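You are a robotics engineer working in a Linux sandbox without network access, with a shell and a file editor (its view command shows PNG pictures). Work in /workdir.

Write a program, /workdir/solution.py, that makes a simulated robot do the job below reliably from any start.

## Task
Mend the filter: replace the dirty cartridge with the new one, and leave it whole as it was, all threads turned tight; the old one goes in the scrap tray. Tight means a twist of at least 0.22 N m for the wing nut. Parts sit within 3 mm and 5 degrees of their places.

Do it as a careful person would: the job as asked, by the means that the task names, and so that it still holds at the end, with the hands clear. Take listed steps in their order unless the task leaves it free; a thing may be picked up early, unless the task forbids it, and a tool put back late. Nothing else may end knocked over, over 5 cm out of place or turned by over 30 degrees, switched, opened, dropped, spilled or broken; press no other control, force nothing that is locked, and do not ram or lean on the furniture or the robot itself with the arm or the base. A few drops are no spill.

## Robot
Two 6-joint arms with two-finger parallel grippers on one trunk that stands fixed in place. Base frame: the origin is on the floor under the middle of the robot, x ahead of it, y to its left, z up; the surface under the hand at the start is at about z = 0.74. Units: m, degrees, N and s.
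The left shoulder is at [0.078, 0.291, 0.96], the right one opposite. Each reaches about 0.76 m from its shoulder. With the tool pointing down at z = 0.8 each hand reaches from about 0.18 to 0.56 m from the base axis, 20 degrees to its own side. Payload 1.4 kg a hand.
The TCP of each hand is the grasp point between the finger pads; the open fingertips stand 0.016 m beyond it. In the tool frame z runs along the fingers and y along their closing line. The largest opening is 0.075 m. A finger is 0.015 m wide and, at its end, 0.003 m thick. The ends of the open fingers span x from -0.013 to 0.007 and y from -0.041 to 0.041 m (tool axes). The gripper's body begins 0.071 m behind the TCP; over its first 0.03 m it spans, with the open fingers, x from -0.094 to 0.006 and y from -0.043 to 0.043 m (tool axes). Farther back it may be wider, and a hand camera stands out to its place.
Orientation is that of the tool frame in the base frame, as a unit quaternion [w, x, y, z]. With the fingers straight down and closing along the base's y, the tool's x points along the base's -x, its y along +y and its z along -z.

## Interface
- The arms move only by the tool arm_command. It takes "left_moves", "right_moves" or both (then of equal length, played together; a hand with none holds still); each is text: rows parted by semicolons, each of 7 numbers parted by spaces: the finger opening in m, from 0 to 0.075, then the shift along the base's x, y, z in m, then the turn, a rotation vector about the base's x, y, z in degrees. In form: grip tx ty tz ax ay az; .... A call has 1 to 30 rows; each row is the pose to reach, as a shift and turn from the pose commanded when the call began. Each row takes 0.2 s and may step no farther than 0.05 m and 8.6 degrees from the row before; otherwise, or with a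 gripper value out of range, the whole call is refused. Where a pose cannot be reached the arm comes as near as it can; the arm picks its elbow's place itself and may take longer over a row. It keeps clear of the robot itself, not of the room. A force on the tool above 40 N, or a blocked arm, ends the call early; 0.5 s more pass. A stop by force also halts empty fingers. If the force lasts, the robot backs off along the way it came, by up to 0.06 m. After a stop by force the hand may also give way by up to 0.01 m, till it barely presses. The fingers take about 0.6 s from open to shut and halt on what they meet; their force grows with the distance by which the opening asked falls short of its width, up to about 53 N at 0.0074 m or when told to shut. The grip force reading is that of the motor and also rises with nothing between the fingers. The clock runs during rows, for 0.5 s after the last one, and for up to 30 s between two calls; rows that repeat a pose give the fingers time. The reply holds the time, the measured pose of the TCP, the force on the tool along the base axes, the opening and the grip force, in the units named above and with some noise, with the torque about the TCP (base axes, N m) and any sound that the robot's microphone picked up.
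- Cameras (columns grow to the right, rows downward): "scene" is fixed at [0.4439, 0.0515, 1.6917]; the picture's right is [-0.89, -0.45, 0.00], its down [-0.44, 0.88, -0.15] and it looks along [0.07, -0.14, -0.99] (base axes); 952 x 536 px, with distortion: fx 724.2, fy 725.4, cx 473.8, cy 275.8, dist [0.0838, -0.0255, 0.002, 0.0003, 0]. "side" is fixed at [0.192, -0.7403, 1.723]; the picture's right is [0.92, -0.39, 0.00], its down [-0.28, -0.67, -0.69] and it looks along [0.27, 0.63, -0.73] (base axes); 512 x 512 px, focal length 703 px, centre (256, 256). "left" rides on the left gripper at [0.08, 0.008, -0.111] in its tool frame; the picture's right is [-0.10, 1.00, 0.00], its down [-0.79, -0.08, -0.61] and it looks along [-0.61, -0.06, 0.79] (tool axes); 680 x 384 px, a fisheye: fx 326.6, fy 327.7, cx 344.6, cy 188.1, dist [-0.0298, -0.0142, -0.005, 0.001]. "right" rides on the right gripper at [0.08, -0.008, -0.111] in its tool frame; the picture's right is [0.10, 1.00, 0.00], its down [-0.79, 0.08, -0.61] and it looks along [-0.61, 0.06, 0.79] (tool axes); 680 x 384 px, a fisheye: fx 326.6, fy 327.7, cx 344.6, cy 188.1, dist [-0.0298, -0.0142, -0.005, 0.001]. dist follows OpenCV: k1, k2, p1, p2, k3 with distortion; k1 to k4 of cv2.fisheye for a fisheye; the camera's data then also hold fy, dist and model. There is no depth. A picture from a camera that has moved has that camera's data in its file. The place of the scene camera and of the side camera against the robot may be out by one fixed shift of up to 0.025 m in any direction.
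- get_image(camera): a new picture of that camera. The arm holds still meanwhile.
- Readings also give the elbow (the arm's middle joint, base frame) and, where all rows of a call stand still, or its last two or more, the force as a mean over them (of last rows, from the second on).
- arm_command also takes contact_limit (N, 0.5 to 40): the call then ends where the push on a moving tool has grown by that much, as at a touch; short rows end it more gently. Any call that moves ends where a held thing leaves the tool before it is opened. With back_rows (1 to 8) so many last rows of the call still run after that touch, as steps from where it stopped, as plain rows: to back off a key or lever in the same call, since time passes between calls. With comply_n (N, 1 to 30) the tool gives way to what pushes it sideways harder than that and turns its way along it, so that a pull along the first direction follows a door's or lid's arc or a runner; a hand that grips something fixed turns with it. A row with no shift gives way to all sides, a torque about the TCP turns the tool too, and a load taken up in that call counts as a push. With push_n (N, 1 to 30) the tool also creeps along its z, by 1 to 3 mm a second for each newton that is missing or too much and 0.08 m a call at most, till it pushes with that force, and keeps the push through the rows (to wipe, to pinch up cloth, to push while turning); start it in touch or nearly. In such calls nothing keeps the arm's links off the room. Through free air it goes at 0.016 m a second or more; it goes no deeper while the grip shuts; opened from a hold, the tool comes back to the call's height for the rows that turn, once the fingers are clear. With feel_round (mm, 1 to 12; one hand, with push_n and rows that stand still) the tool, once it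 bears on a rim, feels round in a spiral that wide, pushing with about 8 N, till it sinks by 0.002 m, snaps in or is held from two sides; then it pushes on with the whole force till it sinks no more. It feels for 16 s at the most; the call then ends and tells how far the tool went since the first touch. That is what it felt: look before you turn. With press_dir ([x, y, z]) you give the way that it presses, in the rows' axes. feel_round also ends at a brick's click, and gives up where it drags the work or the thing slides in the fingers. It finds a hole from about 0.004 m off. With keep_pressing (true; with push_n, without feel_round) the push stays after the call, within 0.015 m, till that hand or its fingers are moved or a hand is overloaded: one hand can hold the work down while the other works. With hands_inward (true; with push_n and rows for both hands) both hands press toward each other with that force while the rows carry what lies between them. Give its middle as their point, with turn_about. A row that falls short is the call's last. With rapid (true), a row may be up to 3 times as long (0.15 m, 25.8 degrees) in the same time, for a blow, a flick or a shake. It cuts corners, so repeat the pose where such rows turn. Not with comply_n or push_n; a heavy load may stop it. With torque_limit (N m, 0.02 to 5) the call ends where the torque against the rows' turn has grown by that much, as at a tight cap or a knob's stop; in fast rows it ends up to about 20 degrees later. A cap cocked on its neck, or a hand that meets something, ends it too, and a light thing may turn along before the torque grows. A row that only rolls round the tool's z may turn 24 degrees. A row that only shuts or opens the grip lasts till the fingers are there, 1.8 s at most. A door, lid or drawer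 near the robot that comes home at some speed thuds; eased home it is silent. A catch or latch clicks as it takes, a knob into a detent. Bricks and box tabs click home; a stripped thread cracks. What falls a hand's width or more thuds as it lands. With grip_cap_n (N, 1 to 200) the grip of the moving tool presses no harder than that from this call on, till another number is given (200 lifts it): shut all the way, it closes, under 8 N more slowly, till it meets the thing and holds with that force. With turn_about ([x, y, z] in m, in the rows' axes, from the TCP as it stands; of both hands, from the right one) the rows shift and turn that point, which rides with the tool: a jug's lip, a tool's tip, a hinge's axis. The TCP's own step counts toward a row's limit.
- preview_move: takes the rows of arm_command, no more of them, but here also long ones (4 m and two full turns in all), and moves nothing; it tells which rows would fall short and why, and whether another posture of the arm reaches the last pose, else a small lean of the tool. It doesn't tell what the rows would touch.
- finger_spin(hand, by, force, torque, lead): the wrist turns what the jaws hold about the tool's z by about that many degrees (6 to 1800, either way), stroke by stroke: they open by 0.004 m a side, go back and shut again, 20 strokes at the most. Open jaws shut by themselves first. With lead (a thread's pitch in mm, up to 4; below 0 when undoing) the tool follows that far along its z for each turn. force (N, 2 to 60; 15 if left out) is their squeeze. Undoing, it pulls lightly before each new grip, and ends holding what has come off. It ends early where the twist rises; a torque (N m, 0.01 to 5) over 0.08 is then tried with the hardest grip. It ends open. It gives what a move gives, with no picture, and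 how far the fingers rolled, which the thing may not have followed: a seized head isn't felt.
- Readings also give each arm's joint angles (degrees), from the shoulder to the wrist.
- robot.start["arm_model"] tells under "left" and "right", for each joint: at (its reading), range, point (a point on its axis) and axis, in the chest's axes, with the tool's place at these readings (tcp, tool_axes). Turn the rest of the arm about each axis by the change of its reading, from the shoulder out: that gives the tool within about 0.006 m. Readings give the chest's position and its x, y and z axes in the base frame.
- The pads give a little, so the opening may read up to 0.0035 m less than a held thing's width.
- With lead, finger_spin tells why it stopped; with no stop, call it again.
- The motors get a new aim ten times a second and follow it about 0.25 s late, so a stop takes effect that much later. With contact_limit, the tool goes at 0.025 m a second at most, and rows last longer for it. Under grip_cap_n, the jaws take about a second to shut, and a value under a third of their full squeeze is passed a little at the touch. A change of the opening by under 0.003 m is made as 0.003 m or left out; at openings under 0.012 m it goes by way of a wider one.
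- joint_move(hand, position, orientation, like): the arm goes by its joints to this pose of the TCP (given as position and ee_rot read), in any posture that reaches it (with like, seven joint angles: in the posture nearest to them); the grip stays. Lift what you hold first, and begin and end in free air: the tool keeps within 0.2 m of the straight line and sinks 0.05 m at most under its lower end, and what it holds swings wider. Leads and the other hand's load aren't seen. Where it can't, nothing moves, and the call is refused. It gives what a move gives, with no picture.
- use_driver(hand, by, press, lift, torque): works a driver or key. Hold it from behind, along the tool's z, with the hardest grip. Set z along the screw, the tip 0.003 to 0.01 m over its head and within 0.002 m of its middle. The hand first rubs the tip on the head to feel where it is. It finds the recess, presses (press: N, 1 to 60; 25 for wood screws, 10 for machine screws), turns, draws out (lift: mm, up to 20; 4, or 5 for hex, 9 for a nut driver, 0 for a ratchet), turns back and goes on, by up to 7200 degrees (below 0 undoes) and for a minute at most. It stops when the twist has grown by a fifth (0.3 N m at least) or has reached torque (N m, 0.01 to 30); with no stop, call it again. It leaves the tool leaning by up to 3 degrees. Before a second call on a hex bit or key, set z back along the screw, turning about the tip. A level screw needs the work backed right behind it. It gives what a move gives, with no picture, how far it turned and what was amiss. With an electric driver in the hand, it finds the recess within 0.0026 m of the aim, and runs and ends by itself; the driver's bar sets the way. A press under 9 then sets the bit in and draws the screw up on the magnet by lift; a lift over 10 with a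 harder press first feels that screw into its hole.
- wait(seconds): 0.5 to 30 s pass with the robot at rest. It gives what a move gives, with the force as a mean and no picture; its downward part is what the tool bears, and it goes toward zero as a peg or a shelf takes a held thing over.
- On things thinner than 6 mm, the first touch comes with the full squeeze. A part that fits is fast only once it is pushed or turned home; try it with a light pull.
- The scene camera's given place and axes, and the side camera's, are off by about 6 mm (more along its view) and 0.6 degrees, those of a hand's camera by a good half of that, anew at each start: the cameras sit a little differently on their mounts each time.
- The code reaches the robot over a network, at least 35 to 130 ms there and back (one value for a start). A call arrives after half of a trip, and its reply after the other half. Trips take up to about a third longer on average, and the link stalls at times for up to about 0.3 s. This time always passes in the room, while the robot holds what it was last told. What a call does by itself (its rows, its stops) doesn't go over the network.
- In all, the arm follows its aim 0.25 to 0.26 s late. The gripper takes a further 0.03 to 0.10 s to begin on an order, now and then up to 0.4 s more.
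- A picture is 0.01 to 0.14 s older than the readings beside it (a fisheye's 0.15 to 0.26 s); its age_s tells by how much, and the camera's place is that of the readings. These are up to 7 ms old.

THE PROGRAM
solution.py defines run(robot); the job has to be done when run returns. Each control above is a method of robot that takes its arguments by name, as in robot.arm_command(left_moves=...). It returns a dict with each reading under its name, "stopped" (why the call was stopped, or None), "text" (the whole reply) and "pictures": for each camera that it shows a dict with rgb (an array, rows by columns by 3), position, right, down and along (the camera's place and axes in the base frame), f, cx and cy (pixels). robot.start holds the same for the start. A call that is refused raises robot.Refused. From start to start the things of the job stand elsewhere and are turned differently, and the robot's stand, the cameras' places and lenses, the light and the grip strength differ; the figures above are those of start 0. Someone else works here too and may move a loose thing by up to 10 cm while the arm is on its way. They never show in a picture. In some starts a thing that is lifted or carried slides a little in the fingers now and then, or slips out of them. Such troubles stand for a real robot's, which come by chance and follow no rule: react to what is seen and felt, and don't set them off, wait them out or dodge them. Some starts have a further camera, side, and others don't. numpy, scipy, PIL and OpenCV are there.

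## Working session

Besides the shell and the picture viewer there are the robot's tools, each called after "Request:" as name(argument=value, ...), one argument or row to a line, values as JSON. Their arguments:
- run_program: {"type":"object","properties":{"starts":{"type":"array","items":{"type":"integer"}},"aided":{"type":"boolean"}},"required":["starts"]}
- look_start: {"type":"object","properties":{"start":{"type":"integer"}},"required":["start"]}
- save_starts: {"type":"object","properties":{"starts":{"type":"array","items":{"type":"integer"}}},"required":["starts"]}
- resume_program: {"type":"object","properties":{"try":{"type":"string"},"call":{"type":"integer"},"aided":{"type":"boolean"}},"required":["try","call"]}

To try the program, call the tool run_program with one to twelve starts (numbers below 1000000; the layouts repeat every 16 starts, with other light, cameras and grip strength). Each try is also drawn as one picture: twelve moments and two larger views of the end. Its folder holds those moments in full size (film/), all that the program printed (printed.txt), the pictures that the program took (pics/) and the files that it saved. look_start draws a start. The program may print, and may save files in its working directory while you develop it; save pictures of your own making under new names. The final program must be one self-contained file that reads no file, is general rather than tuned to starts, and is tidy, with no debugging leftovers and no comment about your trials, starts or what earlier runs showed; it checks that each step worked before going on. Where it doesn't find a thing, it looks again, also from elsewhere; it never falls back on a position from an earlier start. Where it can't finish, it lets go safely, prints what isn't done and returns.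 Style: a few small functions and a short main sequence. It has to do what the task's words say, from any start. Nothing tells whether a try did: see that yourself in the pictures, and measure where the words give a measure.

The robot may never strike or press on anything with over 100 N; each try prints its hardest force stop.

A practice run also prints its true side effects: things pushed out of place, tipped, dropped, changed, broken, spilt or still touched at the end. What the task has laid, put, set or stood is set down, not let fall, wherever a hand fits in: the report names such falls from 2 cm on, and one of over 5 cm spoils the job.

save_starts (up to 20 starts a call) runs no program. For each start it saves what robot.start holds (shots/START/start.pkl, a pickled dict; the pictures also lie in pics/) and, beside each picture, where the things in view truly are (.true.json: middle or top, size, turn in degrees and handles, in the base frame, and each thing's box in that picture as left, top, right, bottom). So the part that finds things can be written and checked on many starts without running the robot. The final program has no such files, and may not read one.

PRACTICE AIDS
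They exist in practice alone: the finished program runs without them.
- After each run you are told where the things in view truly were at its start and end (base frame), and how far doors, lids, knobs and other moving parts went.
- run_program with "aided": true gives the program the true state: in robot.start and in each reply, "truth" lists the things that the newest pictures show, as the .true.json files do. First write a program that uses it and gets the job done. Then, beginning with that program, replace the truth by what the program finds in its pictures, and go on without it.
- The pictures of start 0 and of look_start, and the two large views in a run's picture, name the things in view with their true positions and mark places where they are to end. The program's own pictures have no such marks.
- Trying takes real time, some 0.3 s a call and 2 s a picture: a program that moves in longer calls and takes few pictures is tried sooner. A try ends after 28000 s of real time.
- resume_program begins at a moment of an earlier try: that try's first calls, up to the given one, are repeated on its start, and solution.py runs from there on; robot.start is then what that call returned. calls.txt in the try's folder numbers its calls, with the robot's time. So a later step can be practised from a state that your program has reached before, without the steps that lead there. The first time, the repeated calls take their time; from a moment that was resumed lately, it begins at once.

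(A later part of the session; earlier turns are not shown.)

```bash
cd /workdir/dev; wc -l core.py job.py dbg.py exp.py ../solution.py; cat exp.py; cat core.py
```

```text
   499 core.py
   660 job.py
   152 dbg.py
     0 exp.py
  1311 ../solution.py
  2622 total
import contextlib
import itertools

import cv2
import numpy as np
from scipy import ndimage
from scipy.spatial import ConvexHull, KDTree
from scipy.spatial.transform import Rotation

inv = np.linalg.inv
MM = 0.001
TABLE_Z = 0.74
OPEN = 0.075
CELL = 0.002
UP = np.array([0, 0, 1])


class Trouble(Exception):
    """A step did not work."""


# ---------------------------------------------------------------- poses

def pose(position=(0, 0, 0), turn=(0, 0, 0)):
    """4x4 pose from a position and a rotation vector (radians) or matrix."""
    m = np.eye(4)
    turn = np.array(turn, float)
    m[:3, :3] = cv2.Rodrigues(turn)[0] if turn.ndim == 1 else turn
    m[:3, 3] = position
    return m


def nudge(x):
    return pose(x[:3], x[3:6])


def turn_of(m):
    return Rotation.from_matrix(m[:3, :3]).as_rotvec()


def gap(a, b):
    """Shift and turn that take pose a to pose b."""
    return np.r_[b[:3, 3] - a[:3, 3], turn_of(b @ inv(a))]


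def shifted(m, d):
    """Pose m moved by a shift and turned about its own origin."""
    return pose(m[:3, 3] + d[:3], pose(turn=d[3:])[:3, :3] @ m[:3, :3])


def apply(m, points):
    return np.asarray(points) @ m[:3, :3].T + m[:3, 3]


def upright(position, yaw=0.0):
    return pose(position, (0, 0, np.radians(yaw)))


def raised(m, distance, up=UP):
    return pose(distance * up) @ m


def tipped(height, angle):
    """A turn by this angle about the y axis at this height."""
    return pose((0, 0, height), (0, np.radians(angle), 0)) @ pose((0, 0, -height))


def grasp(height, pitch, depth=0.003):
    """Tool pose, leaning by pitch, that holds an upright axis at this height, so far beyond the TCP."""
    return pose((0, 0, height), (0, np.radians(180 - pitch), 0)) @ pose((0.0035 - depth / 6, 0, -depth))


def yaw_of(m):
    """Yaw of a part or a tool, by its y axis."""
    return np.degrees(np.arctan2(-m[0, 1], m[1, 1]))


# ---------------------------------------------------------------- shapes
# A shape is a list of convex solids: (corners, colour, sign). The sign is 1 where the colour
# lies inside the outline, -1 where it lies outside, and 0 where no edge may be seen.

def lathe(profile, centre=(0, 0), n=40):
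    """Corners of a round body from (radius, height) pairs in mm."""
    a = np.arange(n) * 2 * np.pi / n
    return MM * np.vstack([np.c_[centre[0] + r * np.cos(a), centre[1] + r * np.sin(a), np.full(n, z)]
                           for r, z in profile])


def prism(corners, z0, z1):
    """Corners of a prism that is symmetric in x and y, from one quadrant in mm."""
    return MM * np.array([[a * x, b * y, z] for x, y in corners
                          for a in (-1, 1) for b in (-1, 1) for z in (z0, z1)])


def placed(m, solids):
    return [(apply(m, corners), colour, sign) for corners, colour, sign in solids]


def both_ends(height, marks):
    return marks + placed(tipped(MM * height / 2, 180), marks)


def in_sight(corners):
    """False for a flat mark, given in the camera's frame, that faces away."""
    normal = np.cross(corners[1] - corners[0], corners[2] - corners[1])
    depth = corners @ normal / np.linalg.norm(normal)
    return np.ptp(depth) > 1e-6 or depth[0] < -0.15 * np.linalg.norm(corners[0])


def gripper(opening):
    """Points on the fingers, the body and the camera, and along the camera's line of sight."""
    blades = [(x, s * (opening / 2 + thick), z) for s in (-1, 1)
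              for back, thick, z in MM * np.array([(-4, 3, 17), (-29, 8, -12), (-60, 10, -40), (-94, 12, -71)])
              for x in np.linspace(back, 0.007, 5)]
    body = [(x, y, -0.071) for x in np.linspace(-0.094, 0.006, 5) for y in np.linspace(-0.043, 0.043, 5)]
    camera = [(0.1 * k, y * k, -0.1 * k) for k in (0.4, 0.6, 0.8, 1) for y in (-0.03, 0, 0.03)]
    return np.array(blades + body + camera)


def fingers(opening):
    tip = MM * np.array([[6.4, 0, 16.8], [-4.2, 0, 16.8], [6.4, 2.8, 16.8], [-4.2, 2.8, 16.8],
                         [-13.1, 0, 8], [6.9, 0.6, -12], [-29.2, 0.6, -12], [6.9, 7.5, -12]])
    return [((tip + [0, opening / 2, 0]) * [1, s, 1], "grey", -1) for s in (-1, 1)]


BASE = ([(prism([(50.3, 84.1)], 0, 6.2), "blue", 1),
         (prism([(41.1, 21.9), (18.7, 57.6), (12.5, 61.8)], 6.2, 21.7), "blue", -1)]
        + [(lathe([(8.3, 6.2), (8.3, 7.4), (6.1, 11.6)], (a * 39, b * 72), 16), "blue", -1)
           for a in (-1, 1) for b in (-1, 1)]
        + [(lathe([(4.5, 28.3), (4.5, 33.7)], (0, b * 50.2), 16), "red", 1) for b in (-1, 1)])
COVER = [(lathe([(32.1, 0), (32.1, 54), (30.1, 63.2), (26.7, 67.2)]), "red", 1),
         (lathe([(12.6, 67.2), (12.6, 80.8)]), "red", 1)]
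BORE = [(lathe([(12.3, 44.2)]), "grey", -1)]
CARTRIDGE = ([(lathe([(22.5, 4), (22.5, 40)]), "yellow", 1)]
             + both_ends(44, BORE + [(lathe([(23.5, 40.2)]), "yellow", -1)]))
DIRTY = [(lathe([(23.3, 0), (23.3, 44)]), "dark", 1)] + both_ends(44, BORE)
SPRING = ([(lathe([(11.45, 0), (11.65, 17.8)]), "steel", 1), (lathe([(4.3, 17.6)]), "steel", 1),
           (lathe([(8, 17.8)]), "steel", 0), (lathe([(8.7, 0.5)])[::-1], "steel", 1)]
          + both_ends(17.8, [(lathe([(11.65, 17.8)]), "steel", 1)]))
WING = [(8, 2.8), (16.6, 5.7), (19.8, 16.1), (18, 19.4), (12.2, 20), (7.8, 12.1)]
NUT = ([(lathe([(9.1, 0), (7.2, 12.1)], n=24), "yellow", 1), (lathe([(4.3, 12.1)], n=24), "grey", -1)]
       + [(MM * np.array([[x, s * y, z] for y, z in WING for x in (-1.8, 1.8)]), "yellow", 1) for s in (-1, 1)])


# ---------------------------------------------------------------- pictures

def blur(image, sigma):
    return cv2.GaussianBlur(image, (0, 0), sigma)


class View:
    """One picture with its lens, its pose and its colour channels."""
    LEAST = {"blue": 0.08, "red": 0.11, "yellow": 0.11, "orange": 0.27, "dark": 0.1}

    def __init__(self, picture):
        axes = np.array([picture["right"], picture["down"], picture["along"]]).T
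        self.pose = pose(picture["position"], Rotation.from_matrix(axes).as_matrix())
        self.focal = np.array([picture["f"], picture.get("fy", picture["f"])])
        self.centre = np.array([picture["cx"], picture["cy"]])
        self.fisheye = picture.get("model") == "fisheye"
        self.dist = np.array(picture.get("dist", np.zeros(5)), float)
        rgb = picture["rgb"].astype(np.float32)
        total = rgb.sum(2) + 1
        plain = (total > 150) & (rgb.max(2) < 245) & (np.ptp(rgb, axis=2) < 0.09 * total)
        if plain.sum() > 1000:
            rgb *= 110 / np.median(total[plain]) / np.median(rgb[plain] / total[plain, None], axis=0)
        self.rgb, self.total = rgb, blur(rgb.sum(2), 1) + 15
        r, g, b = np.moveaxis(rgb, -1, 0)
        warm, sunny = np.maximum(r - g, 0), np.maximum(g - b, 0)
        self.channel = {"blue": np.maximum(b - r, 0), "red": np.maximum(warm - sunny, 0),
                        "yellow": np.maximum(sunny - 0.5 * warm, 0), "orange": np.minimum(warm, 3 * sunny),
                        "dark": np.maximum(95 - rgb.max(2), 0), "grey": rgb.mean(2), "steel": rgb}
        self.mask = {colour: blur(self.channel[colour], 0.8) > least * self.total
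                     for colour, least in self.LEAST.items()}
        contrast = np.sqrt(blur(np.sum((blur(rgb, 0.8) - blur(rgb, 2)) ** 2, 2), 2))
        coloured = np.any([self.mask[colour] for colour in ("blue", "red", "yellow", "orange")], axis=0)
        self.mask["busy"] = contrast > 0.016 * blur(self.total, 4)
        self.mask["steel"] = self.mask["busy"] & (blur(coloured.astype(np.float32), 4) < 0.06)

    def lens(self, points):
        """Pixels of points given in the camera's frame."""
        x, y, z = np.moveaxis(points, -1, 0)
        k = self.dist
        if self.fisheye:
            r = np.hypot(x, y) + 1e-12
            t = np.arctan2(r, z)
            gain = t * np.polyval([k[3], k[2], k[1], k[0], 1], t * t) / r
            u, v = x * gain, y * gain
        else:
            x, y = x / z, y / z
            r2 = np.minimum(x * x + y * y, 1.5)
            gain = np.polyval([k[4], k[1], k[0], 1], r2)
            u = x * gain + 2 * k[2] * x * y + k[3] * (r2 + 2 * x * x)
            v = y * gain + k[2] * (r2 + 2 * y * y) + 2 * k[3] * x * y
        return np.stack([u, v], -1) * self.focal + self.centre

    def outline(self, corners):
        """Points along a convex body's outline: blend of corners, pixel, outward normal."""
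        middle = corners.mean(0) / np.linalg.norm(corners.mean(0))
        across = np.cross(middle, [0, 1, 0])
        flat = np.c_[corners @ across, corners @ np.cross(middle, across)]
        first = ConvexHull(flat / np.maximum(corners @ middle, 1e-3)[:, None]).vertices
        second = np.roll(first, -1)
        length = np.linalg.norm(self.lens(corners[first]) - self.lens(corners[second]), axis=1) + 1e-9
        start = np.r_[0, np.cumsum(length)]
        along = np.linspace(0, start[-1], int(np.clip(start[-1] / 2, 4, 600)) + 2)[1:-1]
        i = np.searchsorted(start, along) - 1
        first, second, t = first[i], second[i], ((along - start[i]) / length[i])[:, None]

        def blend(c, ahead=0.0):
            return self.lens(c[first] * (1 - t - ahead) + c[second] * (t + ahead))

        pixels = blend(corners)
        normal = (blend(corners, 0.01) - pixels)[:, ::-1] * [1, -1]
        normal /= np.linalg.norm(normal, axis=1)[:, None] + 1e-12
        return blend, pixels, normal * np.sign(np.sum(normal * (pixels - pixels.mean(0))))

    def edges(self, colour, sign, pixels, normal, reach):
        """Distance along each normal to the colour's edge, and whether there is one."""
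        reach = min(reach, 1 + 2 * sign) if colour == "steel" else reach
        steps = np.arange(-reach - 3, reach + 3.01, 0.5)
        where = (pixels[:, None] + steps[None, :, None] * normal[:, None]).astype(np.float32)
        value, total = (cv2.remap(image, where[..., 0], where[..., 1], cv2.INTER_LINEAR, borderValue=np.nan)
                        for image in (self.channel[colour], self.total))
        slope = np.nan_to_num(2 * ndimage.gaussian_filter1d(value, 2, axis=1, order=1))
        slope = np.linalg.norm(slope, axis=2) if colour == "steel" else -sign * slope
        row, k = np.arange(len(slope)), slope[:, 6:-6].argmax(1) + 6
        a, b, c = slope[row, k - 1], slope[row, k], slope[row, k + 1]
        found = (b > 2) & (b >= a) & (b >= c) & np.isfinite(total).all(1)
        if colour in self.LEAST:
            inner, outer = ((value / total)[row, k + s * sign] for s in (-6, 6))
            found &= (inner > self.LEAST[colour]) & (outer < 0.45 * inner)
        return steps[k] + 0.25 * (a - c) / np.minimum(a - 2 * b + c, -1e-6), found

    def offset(self, solids, reach):
        """Shift in pixels that best lays the solids (camera frame) over their colours."""
        label = np.zeros(self.total.shape, np.uint8)
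        colours = sorted({colour for _, colour, _ in solids})
        for corners, colour, sign in solids:
            area = np.round(self.outline(corners)[1]).astype(np.int32)
            cv2.fillPoly(label, [area], (colours.index(colour) + 1) * (sign > 0))
        score = sum(cv2.matchTemplate(np.pad(self.mask[colour] * np.float32(2) - 1, reach),
                                      (label == i + 1).astype(np.float32), cv2.TM_CCORR)
                    for i, colour in enumerate(colours))
        return np.array(np.unravel_index(score.argmax(), score.shape))[::-1] - reach

    def from_above(self, colour, height, centre, half):
        """A colour's mask laid on a level plane, and the place of each of its cells."""
        ticks = np.arange(-half, half, CELL)
        x, y = np.meshgrid(centre[0] + ticks, centre[1] + ticks)
        points = np.dstack([x, y, np.full_like(x, height)])
        u, v = np.moveaxis(self.lens(apply(inv(self.pose), points)).astype(np.float32), -1, 0)
        return cv2.remap(self.mask[colour].astype(np.float32), u, v, cv2.INTER_LINEAR) > 0.5, points

    def patches(self, colour, height, centre, half):
        """Centre, long side, short side and yaw of the short side of each patch of a colour."""
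        plan, points = self.from_above(colour, height, centre, half)
        label, count = ndimage.label(ndimage.binary_closing(plan, iterations=2))
        for i in range(1, count + 1):
            middle, (a, b), angle = cv2.minAreaRect(points[label == i][:, :2].astype(np.float32))
            yield np.array(middle), max(a, b), min(a, b), (angle + (90 if a > b else 0) + 90) % 180 - 90


def fit(view, model, cov, reaches, offset=(0, 0)):
    """Parameters, near zero within cov, that lay the outlines of model(x) on the picture's edges.

    Returns them with their covariance and the share of the outline that found its edge.
    """
    x, prior = np.zeros(len(cov)), inv(cov)
    for reach in reaches:
        varied = [model(x + 1e-5 * e) for e in np.eye(len(x))]
        slopes, misses, points, blank = [], [], 0, 1
        for i, (corners, colour, sign) in enumerate(model(x)):
            if not in_sight(corners):
                continue
            blend, pixels, normal = view.outline(corners)
            miss, found = view.edges(colour, sign, pixels + offset, normal, reach)
            if sign == 0:
                blank *= 1 - found.mean()
                continue
            slope = np.array([np.sum((blend(v[i][0]) - pixels) * normal, 1) for v in varied]).T / 1e-5
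            points += len(found)
            slopes.append(slope[found])
            misses.append((miss + normal @ offset)[found])
        slope, miss = np.vstack(slopes), np.concatenate(misses)
        weight = np.ones(len(miss))
        for _ in range(8):
            info = prior + slope.T @ (slope * weight[:, None]) / 2
            step = np.linalg.solve(info, slope.T @ (weight * miss) / 2 - prior @ x)
            weight = 1 / (1 + ((miss - slope @ step) / max(1, reach / 2)) ** 2) ** 2
        x, offset = x + step, (0, 0)
    return x, inv(info), blank * weight.sum() / points


def match(view, solids, guesses, leeway):
    """The pose near one of the guesses that fits the picture best, and the share of outline that agrees."""
    def promise(guess):
        miss, found = np.hstack([view.edges(colour, sign, *view.outline(corners)[1:], 5)
                                 for corners, colour, sign in placed(inv(view.pose) @ guess, solids)
                                 if sign and in_sight(corners)])
        return np.mean(found / (1 + (miss / 3) ** 2))

    def attempt(guess):
        seen = inv(view.pose) @ guess
        x, _, share = fit(view, lambda x: placed(seen @ nudge(x), solids), leeway(guess), (8, 4, 2, 2))
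        return guess @ nudge(x), share

    return max(map(attempt, sorted(guesses, key=promise)[-6:]), key=lambda result: result[1])


def spread(*pairs):
    """Diagonal covariance from (standard deviation, count) pairs."""
    return np.diag(np.concatenate([np.full(n, s * s) for s, n in pairs]))


# ---------------------------------------------------------------- hands

class Hand:
    """An arm that learns, from its camera, where it truly is in the filter's frame.

    Its error has 18 numbers: joint offsets, the filter's place and the camera's seat.
    """

    def __init__(self, robot, side):
        self.robot, self.side, self.other = robot, side, None
        self.grip, self.span = OPEN, OPEN
        model, chest = robot.start["arm_model"][side], np.array(robot.start["chest position"])
        self.used = [i for i, (low, high) in enumerate(model["range"]) if high > low]
        self.zero, self.range = (np.radians(model[key])[self.used] for key in ("at", "range"))
        self.points, self.axes = np.array(model["point"])[self.used] + chest, np.array(model["axis"])[self.used]
        self.axes /= np.linalg.norm(self.axes, axis=1)[:, None]
        self.tool = pose(chest + model["tcp"], Rotation.from_matrix(np.array(model["tool_axes"]).T).as_matrix())
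        self.note(robot.start)
        self.aim = self.joints
        self.seat = inv(self.chain(self.joints)[0]) @ View(robot.start["pictures"][side]).pose
        self.site = pose((0, 0, TABLE_Z))
        self.forget()

    def forget(self):
        self.error = np.zeros(18)
        self.cov = spread((0.012, 3), (0.06, 1), (0.025, 2), (0.03, 3), (0.006, 2), (0.05, 1),
                          (0.0025, 2), (0.005, 1), (0.006, 3))

    def chain(self, joints):
        """Tool pose in the base frame at these joint angles, and its Jacobian."""
        m, points, axes = np.eye(4), [], []
        for point, axis, angle in zip(self.points, self.axes, joints - self.zero):
            points.append(apply(m, point))
            axes.append(m[:3, :3] @ axis)
            m = m @ pose(point, axis * angle) @ pose(-point)
        m = m @ self.tool
        return m, np.vstack([np.cross(axes, m[:3, 3] - points).T, np.transpose(axes)])

    def solve(self, target, joints, offsets=0, margin=-6):
        """Joint angles, this many degrees within their ranges, for a tool pose in the base frame, and their miss.

        Where a joint runs out, the place is kept and the orientation gives way.
        """
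        low, high = self.range[:, 0] + np.radians(margin), self.range[:, 1] - np.radians(margin)
        scale = np.array([1, 1, 1, 0.02, 0.02, 0.02])
        for _ in range(40):
            m, jacobian = self.chain(joints + offsets)
            miss, jacobian = gap(m, target), jacobian * scale[:, None]
            free = np.ones(6)
            for _ in range(2):
                step = np.linalg.solve((jacobian * free).T @ (jacobian * free) + 1e-6 * np.eye(6),
                                       (jacobian * free).T @ (miss * scale))
                free[(joints <= low) & (step < 0) | (joints >= high) & (step > 0)] = 0
            joints = np.clip(joints + step / max(1, np.abs(step).max() / 0.3), low, high)
            if np.abs(step).max() < 1e-4:
                break
        return joints, miss

    def note(self, reply):
        self.reply = reply
        w, *v = self.reading("ee_rot")
        self.joints = self.solve(pose(self.reading("position"), Rotation.from_quat([*v, w]).as_matrix()),
                                 np.radians(self.reading("joint angles"))[self.used])[0]

    def reading(self, name):
        return np.array(self.reply[f"{self.side}_{name}"])

    def frame(self, error):
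        """The base frame, seen from the filter's."""
        return nudge(error[6:12]) @ inv(self.site)

    def where(self, error=None):
        error = self.error if error is None else error
        return self.frame(error) @ self.chain(self.joints + error[:6])[0]

    def camera(self, error):
        return self.where(error) @ self.seat @ nudge(error[12:])

    def heading(self, position):
        """Yaw, in the filter's frame, from the shoulder to a place."""
        d = np.array(position[:2]) - apply(self.frame(self.error), self.points[0])[:2]
        return np.degrees(np.arctan2(d[1], d[0]))

    def look(self, landmarks=BASE, first=False):
        """Take a picture, and learn from the landmarks and fingertips in it."""
        view = View(self.robot.get_image(camera=self.side)["pictures"][self.side])
        self.joints = self.solve(view.pose @ inv(self.seat), self.joints)[0]
        tips = fingers(self.reading("opening")) if self.grip and not first else []

        def model(x):
            error = self.error + x
            return placed(inv(self.camera(error)), landmarks) + placed(inv(self.seat @ nudge(error[12:])), tips)

        cov = self.cov + spread((0.0012, 6), (0.0004, 3), (0, 9))
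        offset = view.offset(model(np.zeros(18)), 90) if first else (0, 0)
        x, cov, view.support = fit(view, model, cov, (14, 10, 6, 4, 2, 2), offset)
        self.error, self.cov = self.error + x, cov
        view.pose = self.camera(self.error)
        return view

    def joints_for(self, target, joints):
        joints, miss = self.solve(inv(self.frame(self.error)) @ target, joints, self.error[:6], 1)
        if np.linalg.norm(miss[:3]) > 0.01:
            raise Trouble(f"the {self.side} hand does not reach {target[:3, 3].round(3)}")
        return joints

    def reaches(self, target):
        miss = self.solve(inv(self.frame(self.error)) @ target, self.zero, self.error[:6], [3, 3, 25, 6, 3, 3])[1]
        return np.abs(miss).max() < 0.001

    def between(self, first, last):
        """Joint aims that lead from the first to the last in steps that a row can take."""
        d = gap(self.chain(first)[0], self.chain(last)[0])
        if np.linalg.norm(d[:3]) < 0.048 and np.linalg.norm(d[3:]) < np.radians(8.4):
            return [last]
        return self.between(first, (first + last) / 2) + self.between((first + last) / 2, last)

    def send(self, path, **options):
        """Play a list of joint aims as rows; tells why they stopped early, if they did."""
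        while path:
            path = [aim for pair in zip([self.aim] + path, path) for aim in self.between(*pair)]
            aims, path = [self.aim] + path[:30], path[30:]
            start, *poses = (self.chain(aim)[0] for aim in aims)
            rows = [(self.grip, *d[:3], *np.degrees(d[3:])) for d in (gap(start, m) for m in poses)]
            text = ";".join(" ".join(f"{v:.5f}" for v in row) for row in rows)
            self.note(self.robot.arm_command(**{f"{self.side}_moves": text}, **options))
            why = self.reply["stopped"] or ""
            cut = why or f"{self.side} hand out of reach" in self.reply["text"]
            self.aim = self.joints if cut else aims[-1]
            if why or np.linalg.norm(gap(poses[-1], self.chain(self.joints)[0])[:3]) > (0.012 if cut else 0.05):
                return why or f"the {self.side} hand fell short"
        return ""

    def move(self, target, angle=6.0, **options):
        start, joints = self.where(), self.joints
        d = gap(start, target)
        n = int(np.ceil(max(np.linalg.norm(d[:3]) / 0.025, np.degrees(np.linalg.norm(d[3:])) / angle, 1)))
        path = [joints := self.joints_for(shifted(start, d * k / n), joints) for k in range(1, n + 1)]
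        return self.send(path + path[-1:], **options)

    def follow(self, stops):
        """Go through free air from stop to stop, and learn by how much the arm trails its aim."""
        for stop in stops:
            if np.linalg.norm(gap(self.where(), stop)) > 0.005:
                if why := self.move(stop):
                    raise Trouble(why)
                self.aim = self.aim + 0.4 * (self.joints - self.aim)

    def steer(self, target):
        """A short move that also makes up for what friction and sag have left."""
        return self.send([self.aim + 0.8 * (self.joints_for(target, self.joints) - self.joints)] * 2)

    def settle(self, target, within=0.0015):
        self.move(target)
        for _ in range(3):
            if np.linalg.norm(gap(self.where(), target)[:3]) > within:
                self.steer(target)

    def lift(self, height):
        start = self.where()
        for dz in np.arange(0.008, height + 0.008, 0.008):
            if self.steer(raised(start, dz)):
                break

    def lower(self, target, guided=0.0, up=UP):
        """Sink to the target, unsteered over the last `guided` of the way, and tell how much of it is left.

        It ends early where something bears the hand.
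        """
        def left():
            return gap(target, self.where())[:3] @ up

        self.move(raised(target, max(left() - 0.006, 0), up))
        stalled = 0
        while stalled < 0.006 and (way := left()) > 0.0007:
            step = min(np.clip(abs(way - guided) / 3, 0.002, 0.005), way + 0.0005)
            if self.steer(raised(target, way - step, up) if way > guided else raised(self.where(), -step, up)):
                break
            stalled = stalled + step if way - left() < 0.2 * step else 0
        return left()

    def set_grip(self, opening, **options):
        self.grip = min(opening, OPEN)
        self.send([self.aim] * 2, **options)
```

```bash
cd /workdir/dev; sed -n 1,520p job.py
```

```text
# ---------------------------------------------------------------- parts

STUD_TIP = 0.126
CLEAR, LOW = 0.142, 0.05
FRONT, BACK = -0.24, 0.125
STAND_FACE, STAND_TOP = 0.163, 0.135
SLACK = 0.017
SWING = 70


class Part:
    """A part, and where it was last seen. Sizes are given in mm.

    size: its width between the fingers, its thickness and its height
    holds: how far above its foot it is gripped, standing and lying
    levels: the height of its foot when it is fitted, and where the stud begins to guide it
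    least: the share of its outline that a picture has to show
    neck: the height and the width of a narrower hold
    """

    def __init__(self, name, solids, size, holds, levels, least, pitch=28, reversible=False, neck=()):
        self.name, self.solids, self.least, self.pitch, self.reversible = name, solids, least, pitch, reversible
        self.width, self.thickness, self.height = MM * np.array(size)
        self.hold, self.waist, self.seat, self.entry, *self.neck = MM * np.array(holds + levels + neck)
        self.winged = self.thickness < self.width
        self.at, self.in_hand, self.placed, self.tried = upright((0, 0, self.seat)), None, False, []
        self.table, self.home = None, None

    def middle(self):
        return apply(self.at, (0, 0, self.height / 2))

    def resting(self, place, yaw, tip=0):
        """Its pose with its middle over a place: upright, or tipped by 90 or 180 degrees."""
        rise = (self.thickness - self.height) / 2 if tip % 180 else 0
        return upright(np.add(place, (0, 0, rise)), yaw) @ tipped(self.height / 2, tip)


def standing(at):
    return at[2, 2] > 0.85


def lying(at):
    return abs(at[2, 2]) <= 0.85


def on_stud(at):
    return np.linalg.norm(at[:2, 3]) < 0.012 and at[2, 3] > 0.02 and standing(at)


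def on_plate(place):
    return abs(place[0]) < 0.06 and abs(place[1]) < 0.095


class Table:
    """The parts, each with the place near which it is kept, the tray, and the clutter that an overview has shown."""

    def __init__(self, homes):
        self.parts, self.clutter, self.tray = list(homes), None, None
        for part, home in homes.items():
            part.table, part.home = self, np.array([*home, 0])


def room(hand, part, points):
    """How far each point keeps from all but this part."""
    table, (x, y, z) = part.table, points.T
    posts = [(0, 0, 0.012, STUD_TIP), (0, 0, 0.045, 0.03), (0, 0.05, 0.012, 0.034), (0, -0.05, 0.012, 0.034)]
    posts += [(*other.middle()[:2], other.width * (0.75 if lying(other.at) else 0.5),
               other.middle()[2] + other.height / 2) for other in table.parts if other is not part]
    if part.in_hand is None and on_stud(part.at):
        posts = [post for post in posts if np.hypot(*post[:2]) > 0.06]
    blocks = [(np.hypot(x - u, y - v) - radius, top) for u, v, radius, top in posts]
    blocks += [(np.maximum(abs(x) - 0.05, abs(y) - 0.085), 0.01),
               (table.clutter.query(points[:, :2])[0], 0.018),
               (apply(inv(hand.frame(hand.error)), points)[:, 0] - STAND_FACE, STAND_TOP),
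               (BACK + 0.3 * z - x, 0.27)]
    if table.tray is not None:
        u, v, _ = abs(apply(inv(table.tray), points)).T
        blocks.append((abs(np.maximum(u - 0.058, v - 0.073)) - 0.004, 0.032))
    return np.min([np.maximum(distance, z - top) for distance, top in blocks], axis=0)


def bare_places(hand, part):
    """Places where the part can stand free, the nearest to its home first."""
    grid = itertools.product(np.arange(FRONT + part.width / 2, BACK, 0.03), np.arange(-0.35, 0.35, 0.03), [0])
    places = np.array([part.home] + sorted(grid, key=lambda place: np.linalg.norm(place - part.home)))
    return places[room(hand, part, places) > part.width / 2 + 0.03]


# ---------------------------------------------------------------- moving about

def choose(hand, part, groups, lift=0.04):
    """A width and a tool pose within reach, from groups of poses with their width between the fingers.

    Poses with room for the hand come first, in their groups' order; those that were tried in vain come later.
    """
    def cramped(width, tool):
        points = apply(tool, gripper(min(width + SLACK, OPEN)))
        least = room(hand, part, points).min() if points[:, 2].min() > -0.003 else -1
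        again = sum(np.linalg.norm(gap(tool, other) * [25, 25, 25, 1, 1, 1]) < 0.4 for other in part.tried)
        return sum(least < bound for bound in (0.008, 0.003, 0)) + 2 * again if least > -0.005 else np.inf

    options = [(cramped(width, tool), i, width, tool) for i, (width, tools) in enumerate(groups) for tool in tools]
    for rank, _, width, tool in sorted(options, key=lambda option: (max(option[0], 1), option[1], option[0])):
        if rank < np.inf and all(map(hand.reaches, (tool, raised(tool, lift), raised(tool, -0.04, tool[:3, 2])))):
            part.tried.append(tool)
            return width, tool
    raise Trouble(f"the {hand.side} hand has no room for the {part.name}")


def carried(hand, part, start, end):
    """Stops that take the held part from over one tool pose to over another, high only where they have to."""
    shape = np.vstack([gripper(hand.span), apply(part.in_hand, [(0, 0, part.height / 2)])]
                      + [corners for corners, _, _ in placed(part.in_hand, part.solids)])
    way = [shifted(start, t * gap(start, end)) for t in np.linspace(0, 1, 30)]
    hang = max(-(shape @ m[2, :3]).min() for m in way)
    low, high = ([raised(m, z + hang - m[2, 3]) for m in way] for z in (LOW, CLEAR))
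    blocked = [i for i, m in enumerate(low) if room(hand, part, apply(m, shape)).min() < 0.014]
    if not blocked:
        return [low[0], low[-1]]
    i, j = blocked[0] - 1, blocked[-1] + 1
    return (([low[0], low[i], high[i]] if i >= 0 else [high[0]])
            + ([high[j], low[j], low[-1]] if j < len(way) else [high[-1]]))


def travel(hand, target, part=None):
    """Go clear of everything to the target; a wide turn leads through the middle of the wrist's range."""
    ends, way = [hand.where(), target], gap(hand.where(), target)
    if np.linalg.norm(way[3:]) > 1.8:
        halfway = target[:3, 3] - way[:3] / 2
        ends.insert(1, upright(halfway, hand.heading(halfway)) @ grasp(0, 25))
    if np.linalg.norm(way[:2]) < 0.02 and np.linalg.norm(way[3:5]) < 0.5:
        stops = []
    elif part:
        stops = [stop for pair in zip(ends, ends[1:]) for stop in carried(hand, part, *pair)]
    else:
        stops = [raised(m, max(CLEAR + 0.02 - m[2, 3], 0)) for m in ends]
    hand.follow(stops + [target])


def park(hand):
    side = 1 if hand.side == "left" else -1
    travel(hand, hand.frame(hand.error) @ upright((0.32, side * 0.37, TABLE_Z), side * 10) @ grasp(0.27, 10))


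def stand_off(hand, place, height=0.19, turn=0.0, least=15):
    """Go to where the hand's camera has a clear view of a place."""
    def tool(pitch):
        x, _, z = (grasp(height, pitch) @ hand.seat)[:3, 3]
        back = x + (z - place[2]) * np.tan(np.radians(pitch + 22))
        return upright(below, hand.heading(below) + turn) @ pose((-back, 0, 0)) @ grasp(height, pitch)

    below = min(place[0], BACK - 0.06), place[1], 0
    pitches = [pitch for pitch in range(least, 47, 3) if hand.reaches(tool(pitch))]
    if not pitches:
        raise Trouble(f"the {hand.side} hand gets no view of {np.round(place, 2)}")
    travel(hand, tool(pitches[0]))


def tour(hand, place, height=0.19):
    """Stand off from a place on several sides, then from every stretch of the table."""
    grid = itertools.product((-0.27, -0.13, 0.02), (-0.4, -0.2, 0, 0.2, 0.4), [0])
    grid = sorted(grid, key=lambda stretch: np.linalg.norm(stretch - place))
    turns = (0, 55, -55)
    for place, turn in [(place, turn) for turn in turns] + [(p, turn) for turn in turns for p in grid]:
        with contextlib.suppress(Trouble):
            stand_off(hand, place, height, turn)
            yield np.array(place)


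# ---------------------------------------------------------------- finding

def find_plate(view):
    """The filter's frame: the nearest blue patch of its plate's size within reach."""
    plates = [upright((*middle, TABLE_Z), yaw)
              for middle, long, short, yaw in view.patches("blue", TABLE_Z + 0.005, (0.45, 0), 0.5)
              if abs(long - 0.17) < 0.015 and abs(short - 0.103) < 0.012 and np.linalg.norm(middle) < 0.68]
    return min(plates, key=lambda plate: plate[0, 3], default=None)


def spot_tray(view):
    """The pose of the scrap tray's floor, if the whole tray is in the picture."""
    for middle, long, short, yaw in view.patches("orange", 0.02, (-0.1, 0), 0.45):
        if 0.135 < long < 0.21 and 0.105 < short < 0.17 and middle[0] < BACK + 0.025:
            return upright((*middle, 0.004), yaw)


def leeway(at):
    """How far a part may truly be from this guess at its pose."""
    if on_stud(at):
        return spread((0.001, 2), (0.003, 1), (0.02, 2), (0.3, 1))
    if on_plate(at[:2, 3]):
        return spread((0.005, 3), (0.15, 2), (0.3, 1))
    if lying(at):
        return spread((0.002, 1), (0.008, 2), (0.3, 1), (0.06, 1), (0.15, 1))
    return spread((0.008, 2), (0.0005, 1), (0.005, 2), (0.3, 1))


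def guesses(view, part, near, half):
    """Lists of poses that the part may have near a place: on the stud, and at rest on each patch of its colour."""
    yaws = range(0, 180, 20) if part.winged else [0]
    if np.abs(near[:2]).max() < half:
        yield [upright((0, 0, z), yaw) for z in np.arange(part.seat, part.entry + 0.004, 0.004) for yaw in yaws]
    eye = view.pose[:3, 3]
    shifts = [(*d, 0) for d in itertools.product(np.array([-1, 0, 1]) * part.thickness / 6, repeat=2)]
    for middle, long, short, _ in view.patches(part.solids[0][1], part.height / 2, near, half):
        if 0.6 * part.width < long < 1.5 * part.width + 2 * part.height and short < 2 * part.width \
                and middle[0] < BACK + 0.045:
            if part.solids[0][1] == "steel" and not on_plate(middle) and part.table.clutter.query(middle)[0] < 0.008:
                continue
            ray = (np.array([*middle, part.height / 2]) - eye) / (part.height / 2 - eye[2])
            for tip in (0, 90) if part.reversible else (0, 90, 180):
                half_height = (part.thickness if tip == 90 else part.height) / 2
                yield [part.resting(eye + ray * (ground + half_height - eye[2]) - (0, 0, half_height) + shift, yaw, tip)
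                       for ground in ((0.006, 0.022) if on_plate(middle) else (0,)) for shift in shifts
                       for yaw in (range(0, 180 if part.reversible else 360, 20) if tip == 90 else yaws)]


def spot(view, part, near, half):
    """The part's likeliest pose in this picture, near a place, and how sure that is: over 1 is sure enough."""
    found, share = match(view, part.solids, [part.at], leeway)
    if share < part.least + 0.1:
        rivals = [match(view, part.solids, poses, leeway) for poses in guesses(view, part, near, half)]
        found, share = max([(found, share + 0.08)] + rivals, key=lambda result: result[1])
    return found, share / part.least


def locate(hand, part):
    """Look round till the part is seen; what may be the part gets a closer look."""
    for place in tour(hand, part.middle()):
        found, sure = spot(hand.look(), part, place, 0.16)
        if 0.65 < sure <= 1:
            middle = apply(found, (0, 0, part.height / 2))
            with contextlib.suppress(Trouble):
                stand_off(hand, middle, 0.165)
                found, sure = spot(hand.look(), part, middle, 0.08)
        if sure > 1:
            part.at = found
            return
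    raise Trouble(f"the {part.name} is not to be seen")


def find_spare(hand, part):
    """Find a part that stood on the table from the start, and no longer count it as clutter."""
    locate(hand, part)
    points = part.table.clutter.data
    part.table.clutter = KDTree(points[np.linalg.norm(points - part.middle()[:2], axis=1) > 0.055])


def find_tray(hand, table):
    for _ in tour(hand, np.zeros(3) if table.tray is None else table.tray[:3, 3], 0.24):
        if (tray := spot_tray(hand.look())) is not None:
            table.tray = tray
            return tray
    raise Trouble("the scrap tray is not to be seen")


def overviews(robot, hands):
    """Pictures of the table with both arms out of the way: from the fixed cameras, then from the hands."""
    for hand in hands:
        park(hand)
    for camera in ("scene", "scene", "side"):
        if camera in robot.start["pictures"]:
            yield View(robot.get_image(camera=camera)["pictures"][camera])
    for hand in hands:
        for place in ((0.5, 0.1, 0), (0.5, -0.1, 0)):
            stand_off(hand, apply(hand.frame(hand.error), place) * [1, 1, 0], 0.27)
            yield View(robot.get_image(camera=hand.side)["pictures"][hand.side])
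        park(hand)


def survey(robot, hands, table):
    """Find the filter, and note what else is on the table."""
    for view in overviews(robot, hands):
        if (site := find_plate(view)) is not None:
            break
    else:
        raise Trouble("the filter is not to be seen")
    for hand in hands:
        hand.site = site
    view.pose = inv(site) @ view.pose
    busy, points = view.from_above("busy", 0, (-0.1, 0), 0.45)
    table.clutter = KDTree(points[ndimage.binary_opening(busy, iterations=2), :2])
    table.tray = spot_tray(view)


def calibrate(hand, landmarks):
    """Learn the hand's errors from several views of the filter."""
    park(hand.other)
    least = 15 if hand.side == "left" else 27
    views = [(0.21, 0, 0), (0.17, 0, 9), (0.18, -35, 3), (0.18, 35, 3), (0.16, 0, 9)]
    for attempt in range(3):
        for i, (height, turn, more) in enumerate(views):
            stand_off(hand, (0, 0, 0.03), height + 0.015 * attempt, turn, least + more)
            view = hand.look(landmarks, first=i == 0)
        if view.support > 0.3:
            return
        hand.forget()
    raise Trouble(f"the {hand.side} hand's camera does not make out the filter")


# ---------------------------------------------------------------- handling

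def holding(hand):
    return abs(hand.reading("opening") - hand.span) < 0.004


def held(hand, part):
    return hand.where() @ part.in_hand


def check_hold(hand, part):
    """See how the part lies in the fingers now."""
    if not holding(hand):
        raise Trouble(f"the {part.name} is not in the fingers")
    view, tool, solids = hand.look(), hand.where(), placed(part.in_hand, part.solids)
    slid = [raised(tool, dz) @ pose((dx, 0, 0), (0, tilt, 0))
            for dz in np.arange(-0.012, 0.004, 0.003) for dx in (-0.002, 0, 0.002) for tilt in (-0.2, 0, 0.2)]
    firm, loose = (np.diag(np.square([0.0012, 0.0007, 0.002, 0.02, tilt, 0.03])) for tilt in (0.03, 0.08))
    found, share = match(view, solids, [tool], lambda _: firm)
    other, better = match(view, solids, slid, lambda _: loose)
    if better > max(share + 0.05, 0.9 * part.least):
        found, share = other, better
    if share > 0.7 * part.least:
        part.in_hand = inv(tool) @ found @ part.in_hand


def upright_grips(hand, part):
    """Tool poses that hold a part which stands on its foot, or aslant one which stands on its head."""
    place = part.middle() - (0, 0, part.height / 2)
    yaws = hand.heading(place) + np.array([0, 30, -30, 60, -60, 90, -90])
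    if part.winged:
        yaws = sorted(yaw_of(part.at) + np.array([0, 180]), key=lambda yaw: -np.cos(np.radians(yaw - yaws[0])))
    holds = ([grasp(part.hold, part.pitch + more) for more in (0, 8, 16)] if standing(part.at)
             else [grasp(part.waist, 50, 0.012)])
    return [(part.width, [upright(place, yaw) @ hold for yaw in yaws for hold in holds])]


def lying_grips(part):
    """Groups of tool poses that hold a fallen part.

    First those aslant, which a quarter turn of the wrist rights; then plain ones; last, by its neck or its ends.
    """
    along = np.degrees(np.arctan2(part.at[1, 2], part.at[0, 2]))
    depth = np.clip(0.025 - 0.72 * part.thickness, 0.003, 0.0125)

    def group(height, width, rolls, ways):
        return width, [upright(apply(part.at, (0, 0, height)), along + yaw) @ pose(turn=(roll, 0, 0))
                       @ grasp(0, pitch, depth) for roll in rolls for yaw, pitch in ways]

    aslant = [(180, 50), (0, -40)] + [(0, 50), (180, -40)] * part.reversible
    plain = list(itertools.product((0, 180), (28, 12, 44)))
    groups = [group(part.waist, part.width, (0, 0.25, -0.25), ways) for ways in (aslant, plain)]
    if part.neck:
        groups.append(group(*part.neck, (0, 0.3, -0.3, 0.6, -0.6), aslant))
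    elif not part.winged:
        groups.append(group(part.height / 2, part.height, [0], [(yaw + 90, pitch) for yaw, pitch in plain]))
    return groups


def approach(hand, part):
    """Point the open fingers at the part, and return the tool pose that holds it, after a last look."""
    for _ in range(4):
        middle, fitted = part.middle(), on_stud(part.at)
        groups = lying_grips(part) if lying(part.at) else upright_grips(hand, part)
        hand.span, tool = choose(hand, part, groups, CLEAR + 0.01 - part.at[2, 3] if fitted else 0.04)
        hand.set_grip(hand.span + SLACK)
        top = STUD_TIP if fitted else middle[2] + part.height / 2
        travel(hand, raised(tool, (top + 0.032 - tool[2, 3]) / tool[2, 2], tool[:3, 2]))
        found, sure = spot(hand.look(), part, middle, 0.14)
        if sure <= 1:
            break
        change, part.at = gap(part.at, found), found
        turn = change[5] if part.winged or lying(found) else 0
        if np.linalg.norm(part.middle() - middle) < 0.007 and np.linalg.norm([*change[3:5], turn]) < 0.4:
            return pose(part.middle(), (0, 0, turn)) @ pose(-middle) @ tool
        part.tried.pop()
    raise Trouble(f"the {part.name} is no longer where it was")


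def grip(hand, part):
    tool = approach(hand, part)
    if hand.lower(tool, up=-tool[:3, 2]) > 0.005:
        raise Trouble(f"the fingers do not get down beside the {part.name}")
    take(hand, part)
    hand.set_grip(0, grip_cap_n=40)
    if not holding(hand):
        raise Trouble(f"the fingers missed the {part.name}")


def take(hand, part):
    """Note the part's pose in the hand, with its y axis along the fingers' closing line if that runs across it."""
    tool = hand.where()
    if part.reversible and tool[:3, 2] @ part.at[:3, 2] > 0:
        part.at = part.at @ tipped(part.height / 2, 180)
    axis = part.at[:3, 2]
    x = np.cross(tool[:3, 1] if abs(tool[:3, 1] @ axis) < 0.7 else np.cross(axis, UP), axis)
    x /= np.linalg.norm(x)
    part.in_hand = inv(tool) @ pose(part.at[:3, 3], np.c_[x, np.cross(axis, x), axis])
    part.placed = False


def pick(hand, part):
    (unscrew if part.winged and on_stud(part.at) else grip)(hand, part)
    hand.lift(CLEAR - held(hand, part)[2, 3] if on_stud(part.at) else 0.016)
    check_hold(hand, part)


def let_go(hand, part):
    hand.send([hand.joints] * 2)
    part.at, part.in_hand, part.tried = held(hand, part), None, []
    hand.set_grip(hand.span + SLACK)
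    hand.lift(part.height - part.hold + 0.02)


def set_down(hand, part, places=None):
    """Set the part down: upright if the grip allows it, else lying with its top no longer turned away."""
    places = bare_places(hand, part) if places is None else places
    groups = [(hand.span, [part.resting(place, hand.heading(place) + turn + 180 * (tip > 0), tip) @ inv(part.in_hand)
                           for place in places for turn in (0, 45, -45, 90, -90) for tip in tips])
              for tips in ([0], [-90, 90])]
    rest = choose(hand, part, groups)[1] @ part.in_hand
    travel(hand, raised(rest, 0.04) @ inv(part.in_hand), part)
    check_hold(hand, part)
    hand.lower(raised(rest, -0.006) @ inv(part.in_hand), 0.008)
    check_hold(hand, part)
    if gap(rest, held(hand, part))[2] > 0.01:
        raise Trouble(f"the {part.name} does not get down")
    let_go(hand, part)


def put_on_stud(hand, part):
    """Lower the part over the stud; where it catches, lift it a little, look and try beside."""
    yaw = hand.heading((0, 0)) + (50 if part.winged else 0)
    home = part.seat + (0.010 if part.winged else 0.003)

    def tool(z, miss=(0, 0)):
        return upright((*miss, z), yaw) @ inv(part.in_hand)

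    travel(hand, tool(CLEAR + 0.003), part)
    check_hold(hand, part)
    if part.entry < 0.1:
        hand.lower(tool(part.entry + 0.02))
        check_hold(hand, part)
    for miss in 0.0013 * np.array([(0, 0), (0, 0), (1, 0), (0, 1), (-1, 0), (0, -1)]):
        hand.lower(tool(part.seat - 0.005, miss), part.entry - part.seat + 0.006)
        check_hold(hand, part)
        level = held(hand, part)[2, 3]
        if level < max(home, min(part.entry - 0.02, part.seat + 0.009)):
            if part.winged:
                yaw -= 110
                hand.move(tool(level - 0.003), angle=8, torque_limit=0.15)
            return let_go(hand, part)
        hand.settle(tool(max(level, part.entry) + 0.01))
        check_hold(hand, part)
    raise Trouble(f"the {part.name} does not go onto the stud")


def release(hand, part):
    """Empty the hand: set down what it still holds, or note where that fell."""
    for _ in range(6):
        if part.in_hand is None:
            break
        with contextlib.suppress(Trouble, hand.robot.Refused):
            hand.set_grip(0)
            at = held(hand, part)
            if holding(hand):
                hand.lift(CLEAR - at[2, 3] if on_plate(at[:2, 3]) else 0.016)
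                set_down(hand, part)
            else:
                part.at, part.in_hand = upright(at[:3, 3] * [1, 1, 0]), None
    if part.in_hand is not None:
        hand.lower(raised(hand.where(), -held(hand, part)[2, 3] - 0.03))
        let_go(hand, part)
    if hand.grip == 0:
        hand.set_grip(hand.span + SLACK)


# ---------------------------------------------------------------- the wing nut

def see_nut(hand, nut):
    """Find the nut's height and yaw on the stud."""
    view = hand.look(BASE + placed(pose((0, 0, 0.03)), COVER))
    poses = [upright((0, 0, nut.at[2, 3] + dz), yaw) for dz in (-0.002, 0, 0.002) for yaw in range(0, 180, 10)]
    found, share = match(view, NUT, poses, lambda _: spread((0.0005, 2), (0.003, 1), (0.01, 2), (0.2, 1)))
    if share < 0.2:
        raise Trouble("the wing nut is not to be seen on the stud")
    nut.at = upright((0, 0, found[2, 3]), yaw_of(found))


def stroke(hand, nut, way, lead=0, **options):
    """Grip the nut as far back as the wrist goes and turn it: way 1 undoes it, -1 does it up.

    The fingers take the wings' tips where those lie within the wrist's swing, and else the hub.
    Returns whether they hold the tips, and why the turn stopped early.
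    """
    heading = hand.heading((0, 0))

    def plan():
        slack = (way * (yaw_of(nut.at) - heading) + SWING) % 180
        return heading - way * (SWING - slack % 90 + (lead if slack < 90 else 0)), slack < 90

    def tool(yaw, tips):
        return upright(nut.at[:3, 3], yaw) @ grasp(0.0175 if tips else 0.020, nut.pitch)

    hand.set_grip(0.06)
    travel(hand, raised(tool(*plan()), 0.002))
    if plan()[1] or lead:
        see_nut(hand, nut)
    start, tips = plan()
    hand.settle(tool(start, tips))
    hand.set_grip(0, grip_cap_n=200 if lead else 40)
    if abs(hand.reading("opening") - (nut.width if tips else 0.017)) > 0.005:
        hand.set_grip(0.06)
        see_nut(hand, nut)
        return False, "missed"
    why = hand.move(tool(start + way * (30 if tips else 54) if lead else heading + way * SWING, tips), **options)
    turned = yaw_of(hand.where()) - start
    nut.at = upright(nut.at[:3, 3], yaw_of(nut.at) + (turned if tips else way * max(way * turned - 24, 0)))
```

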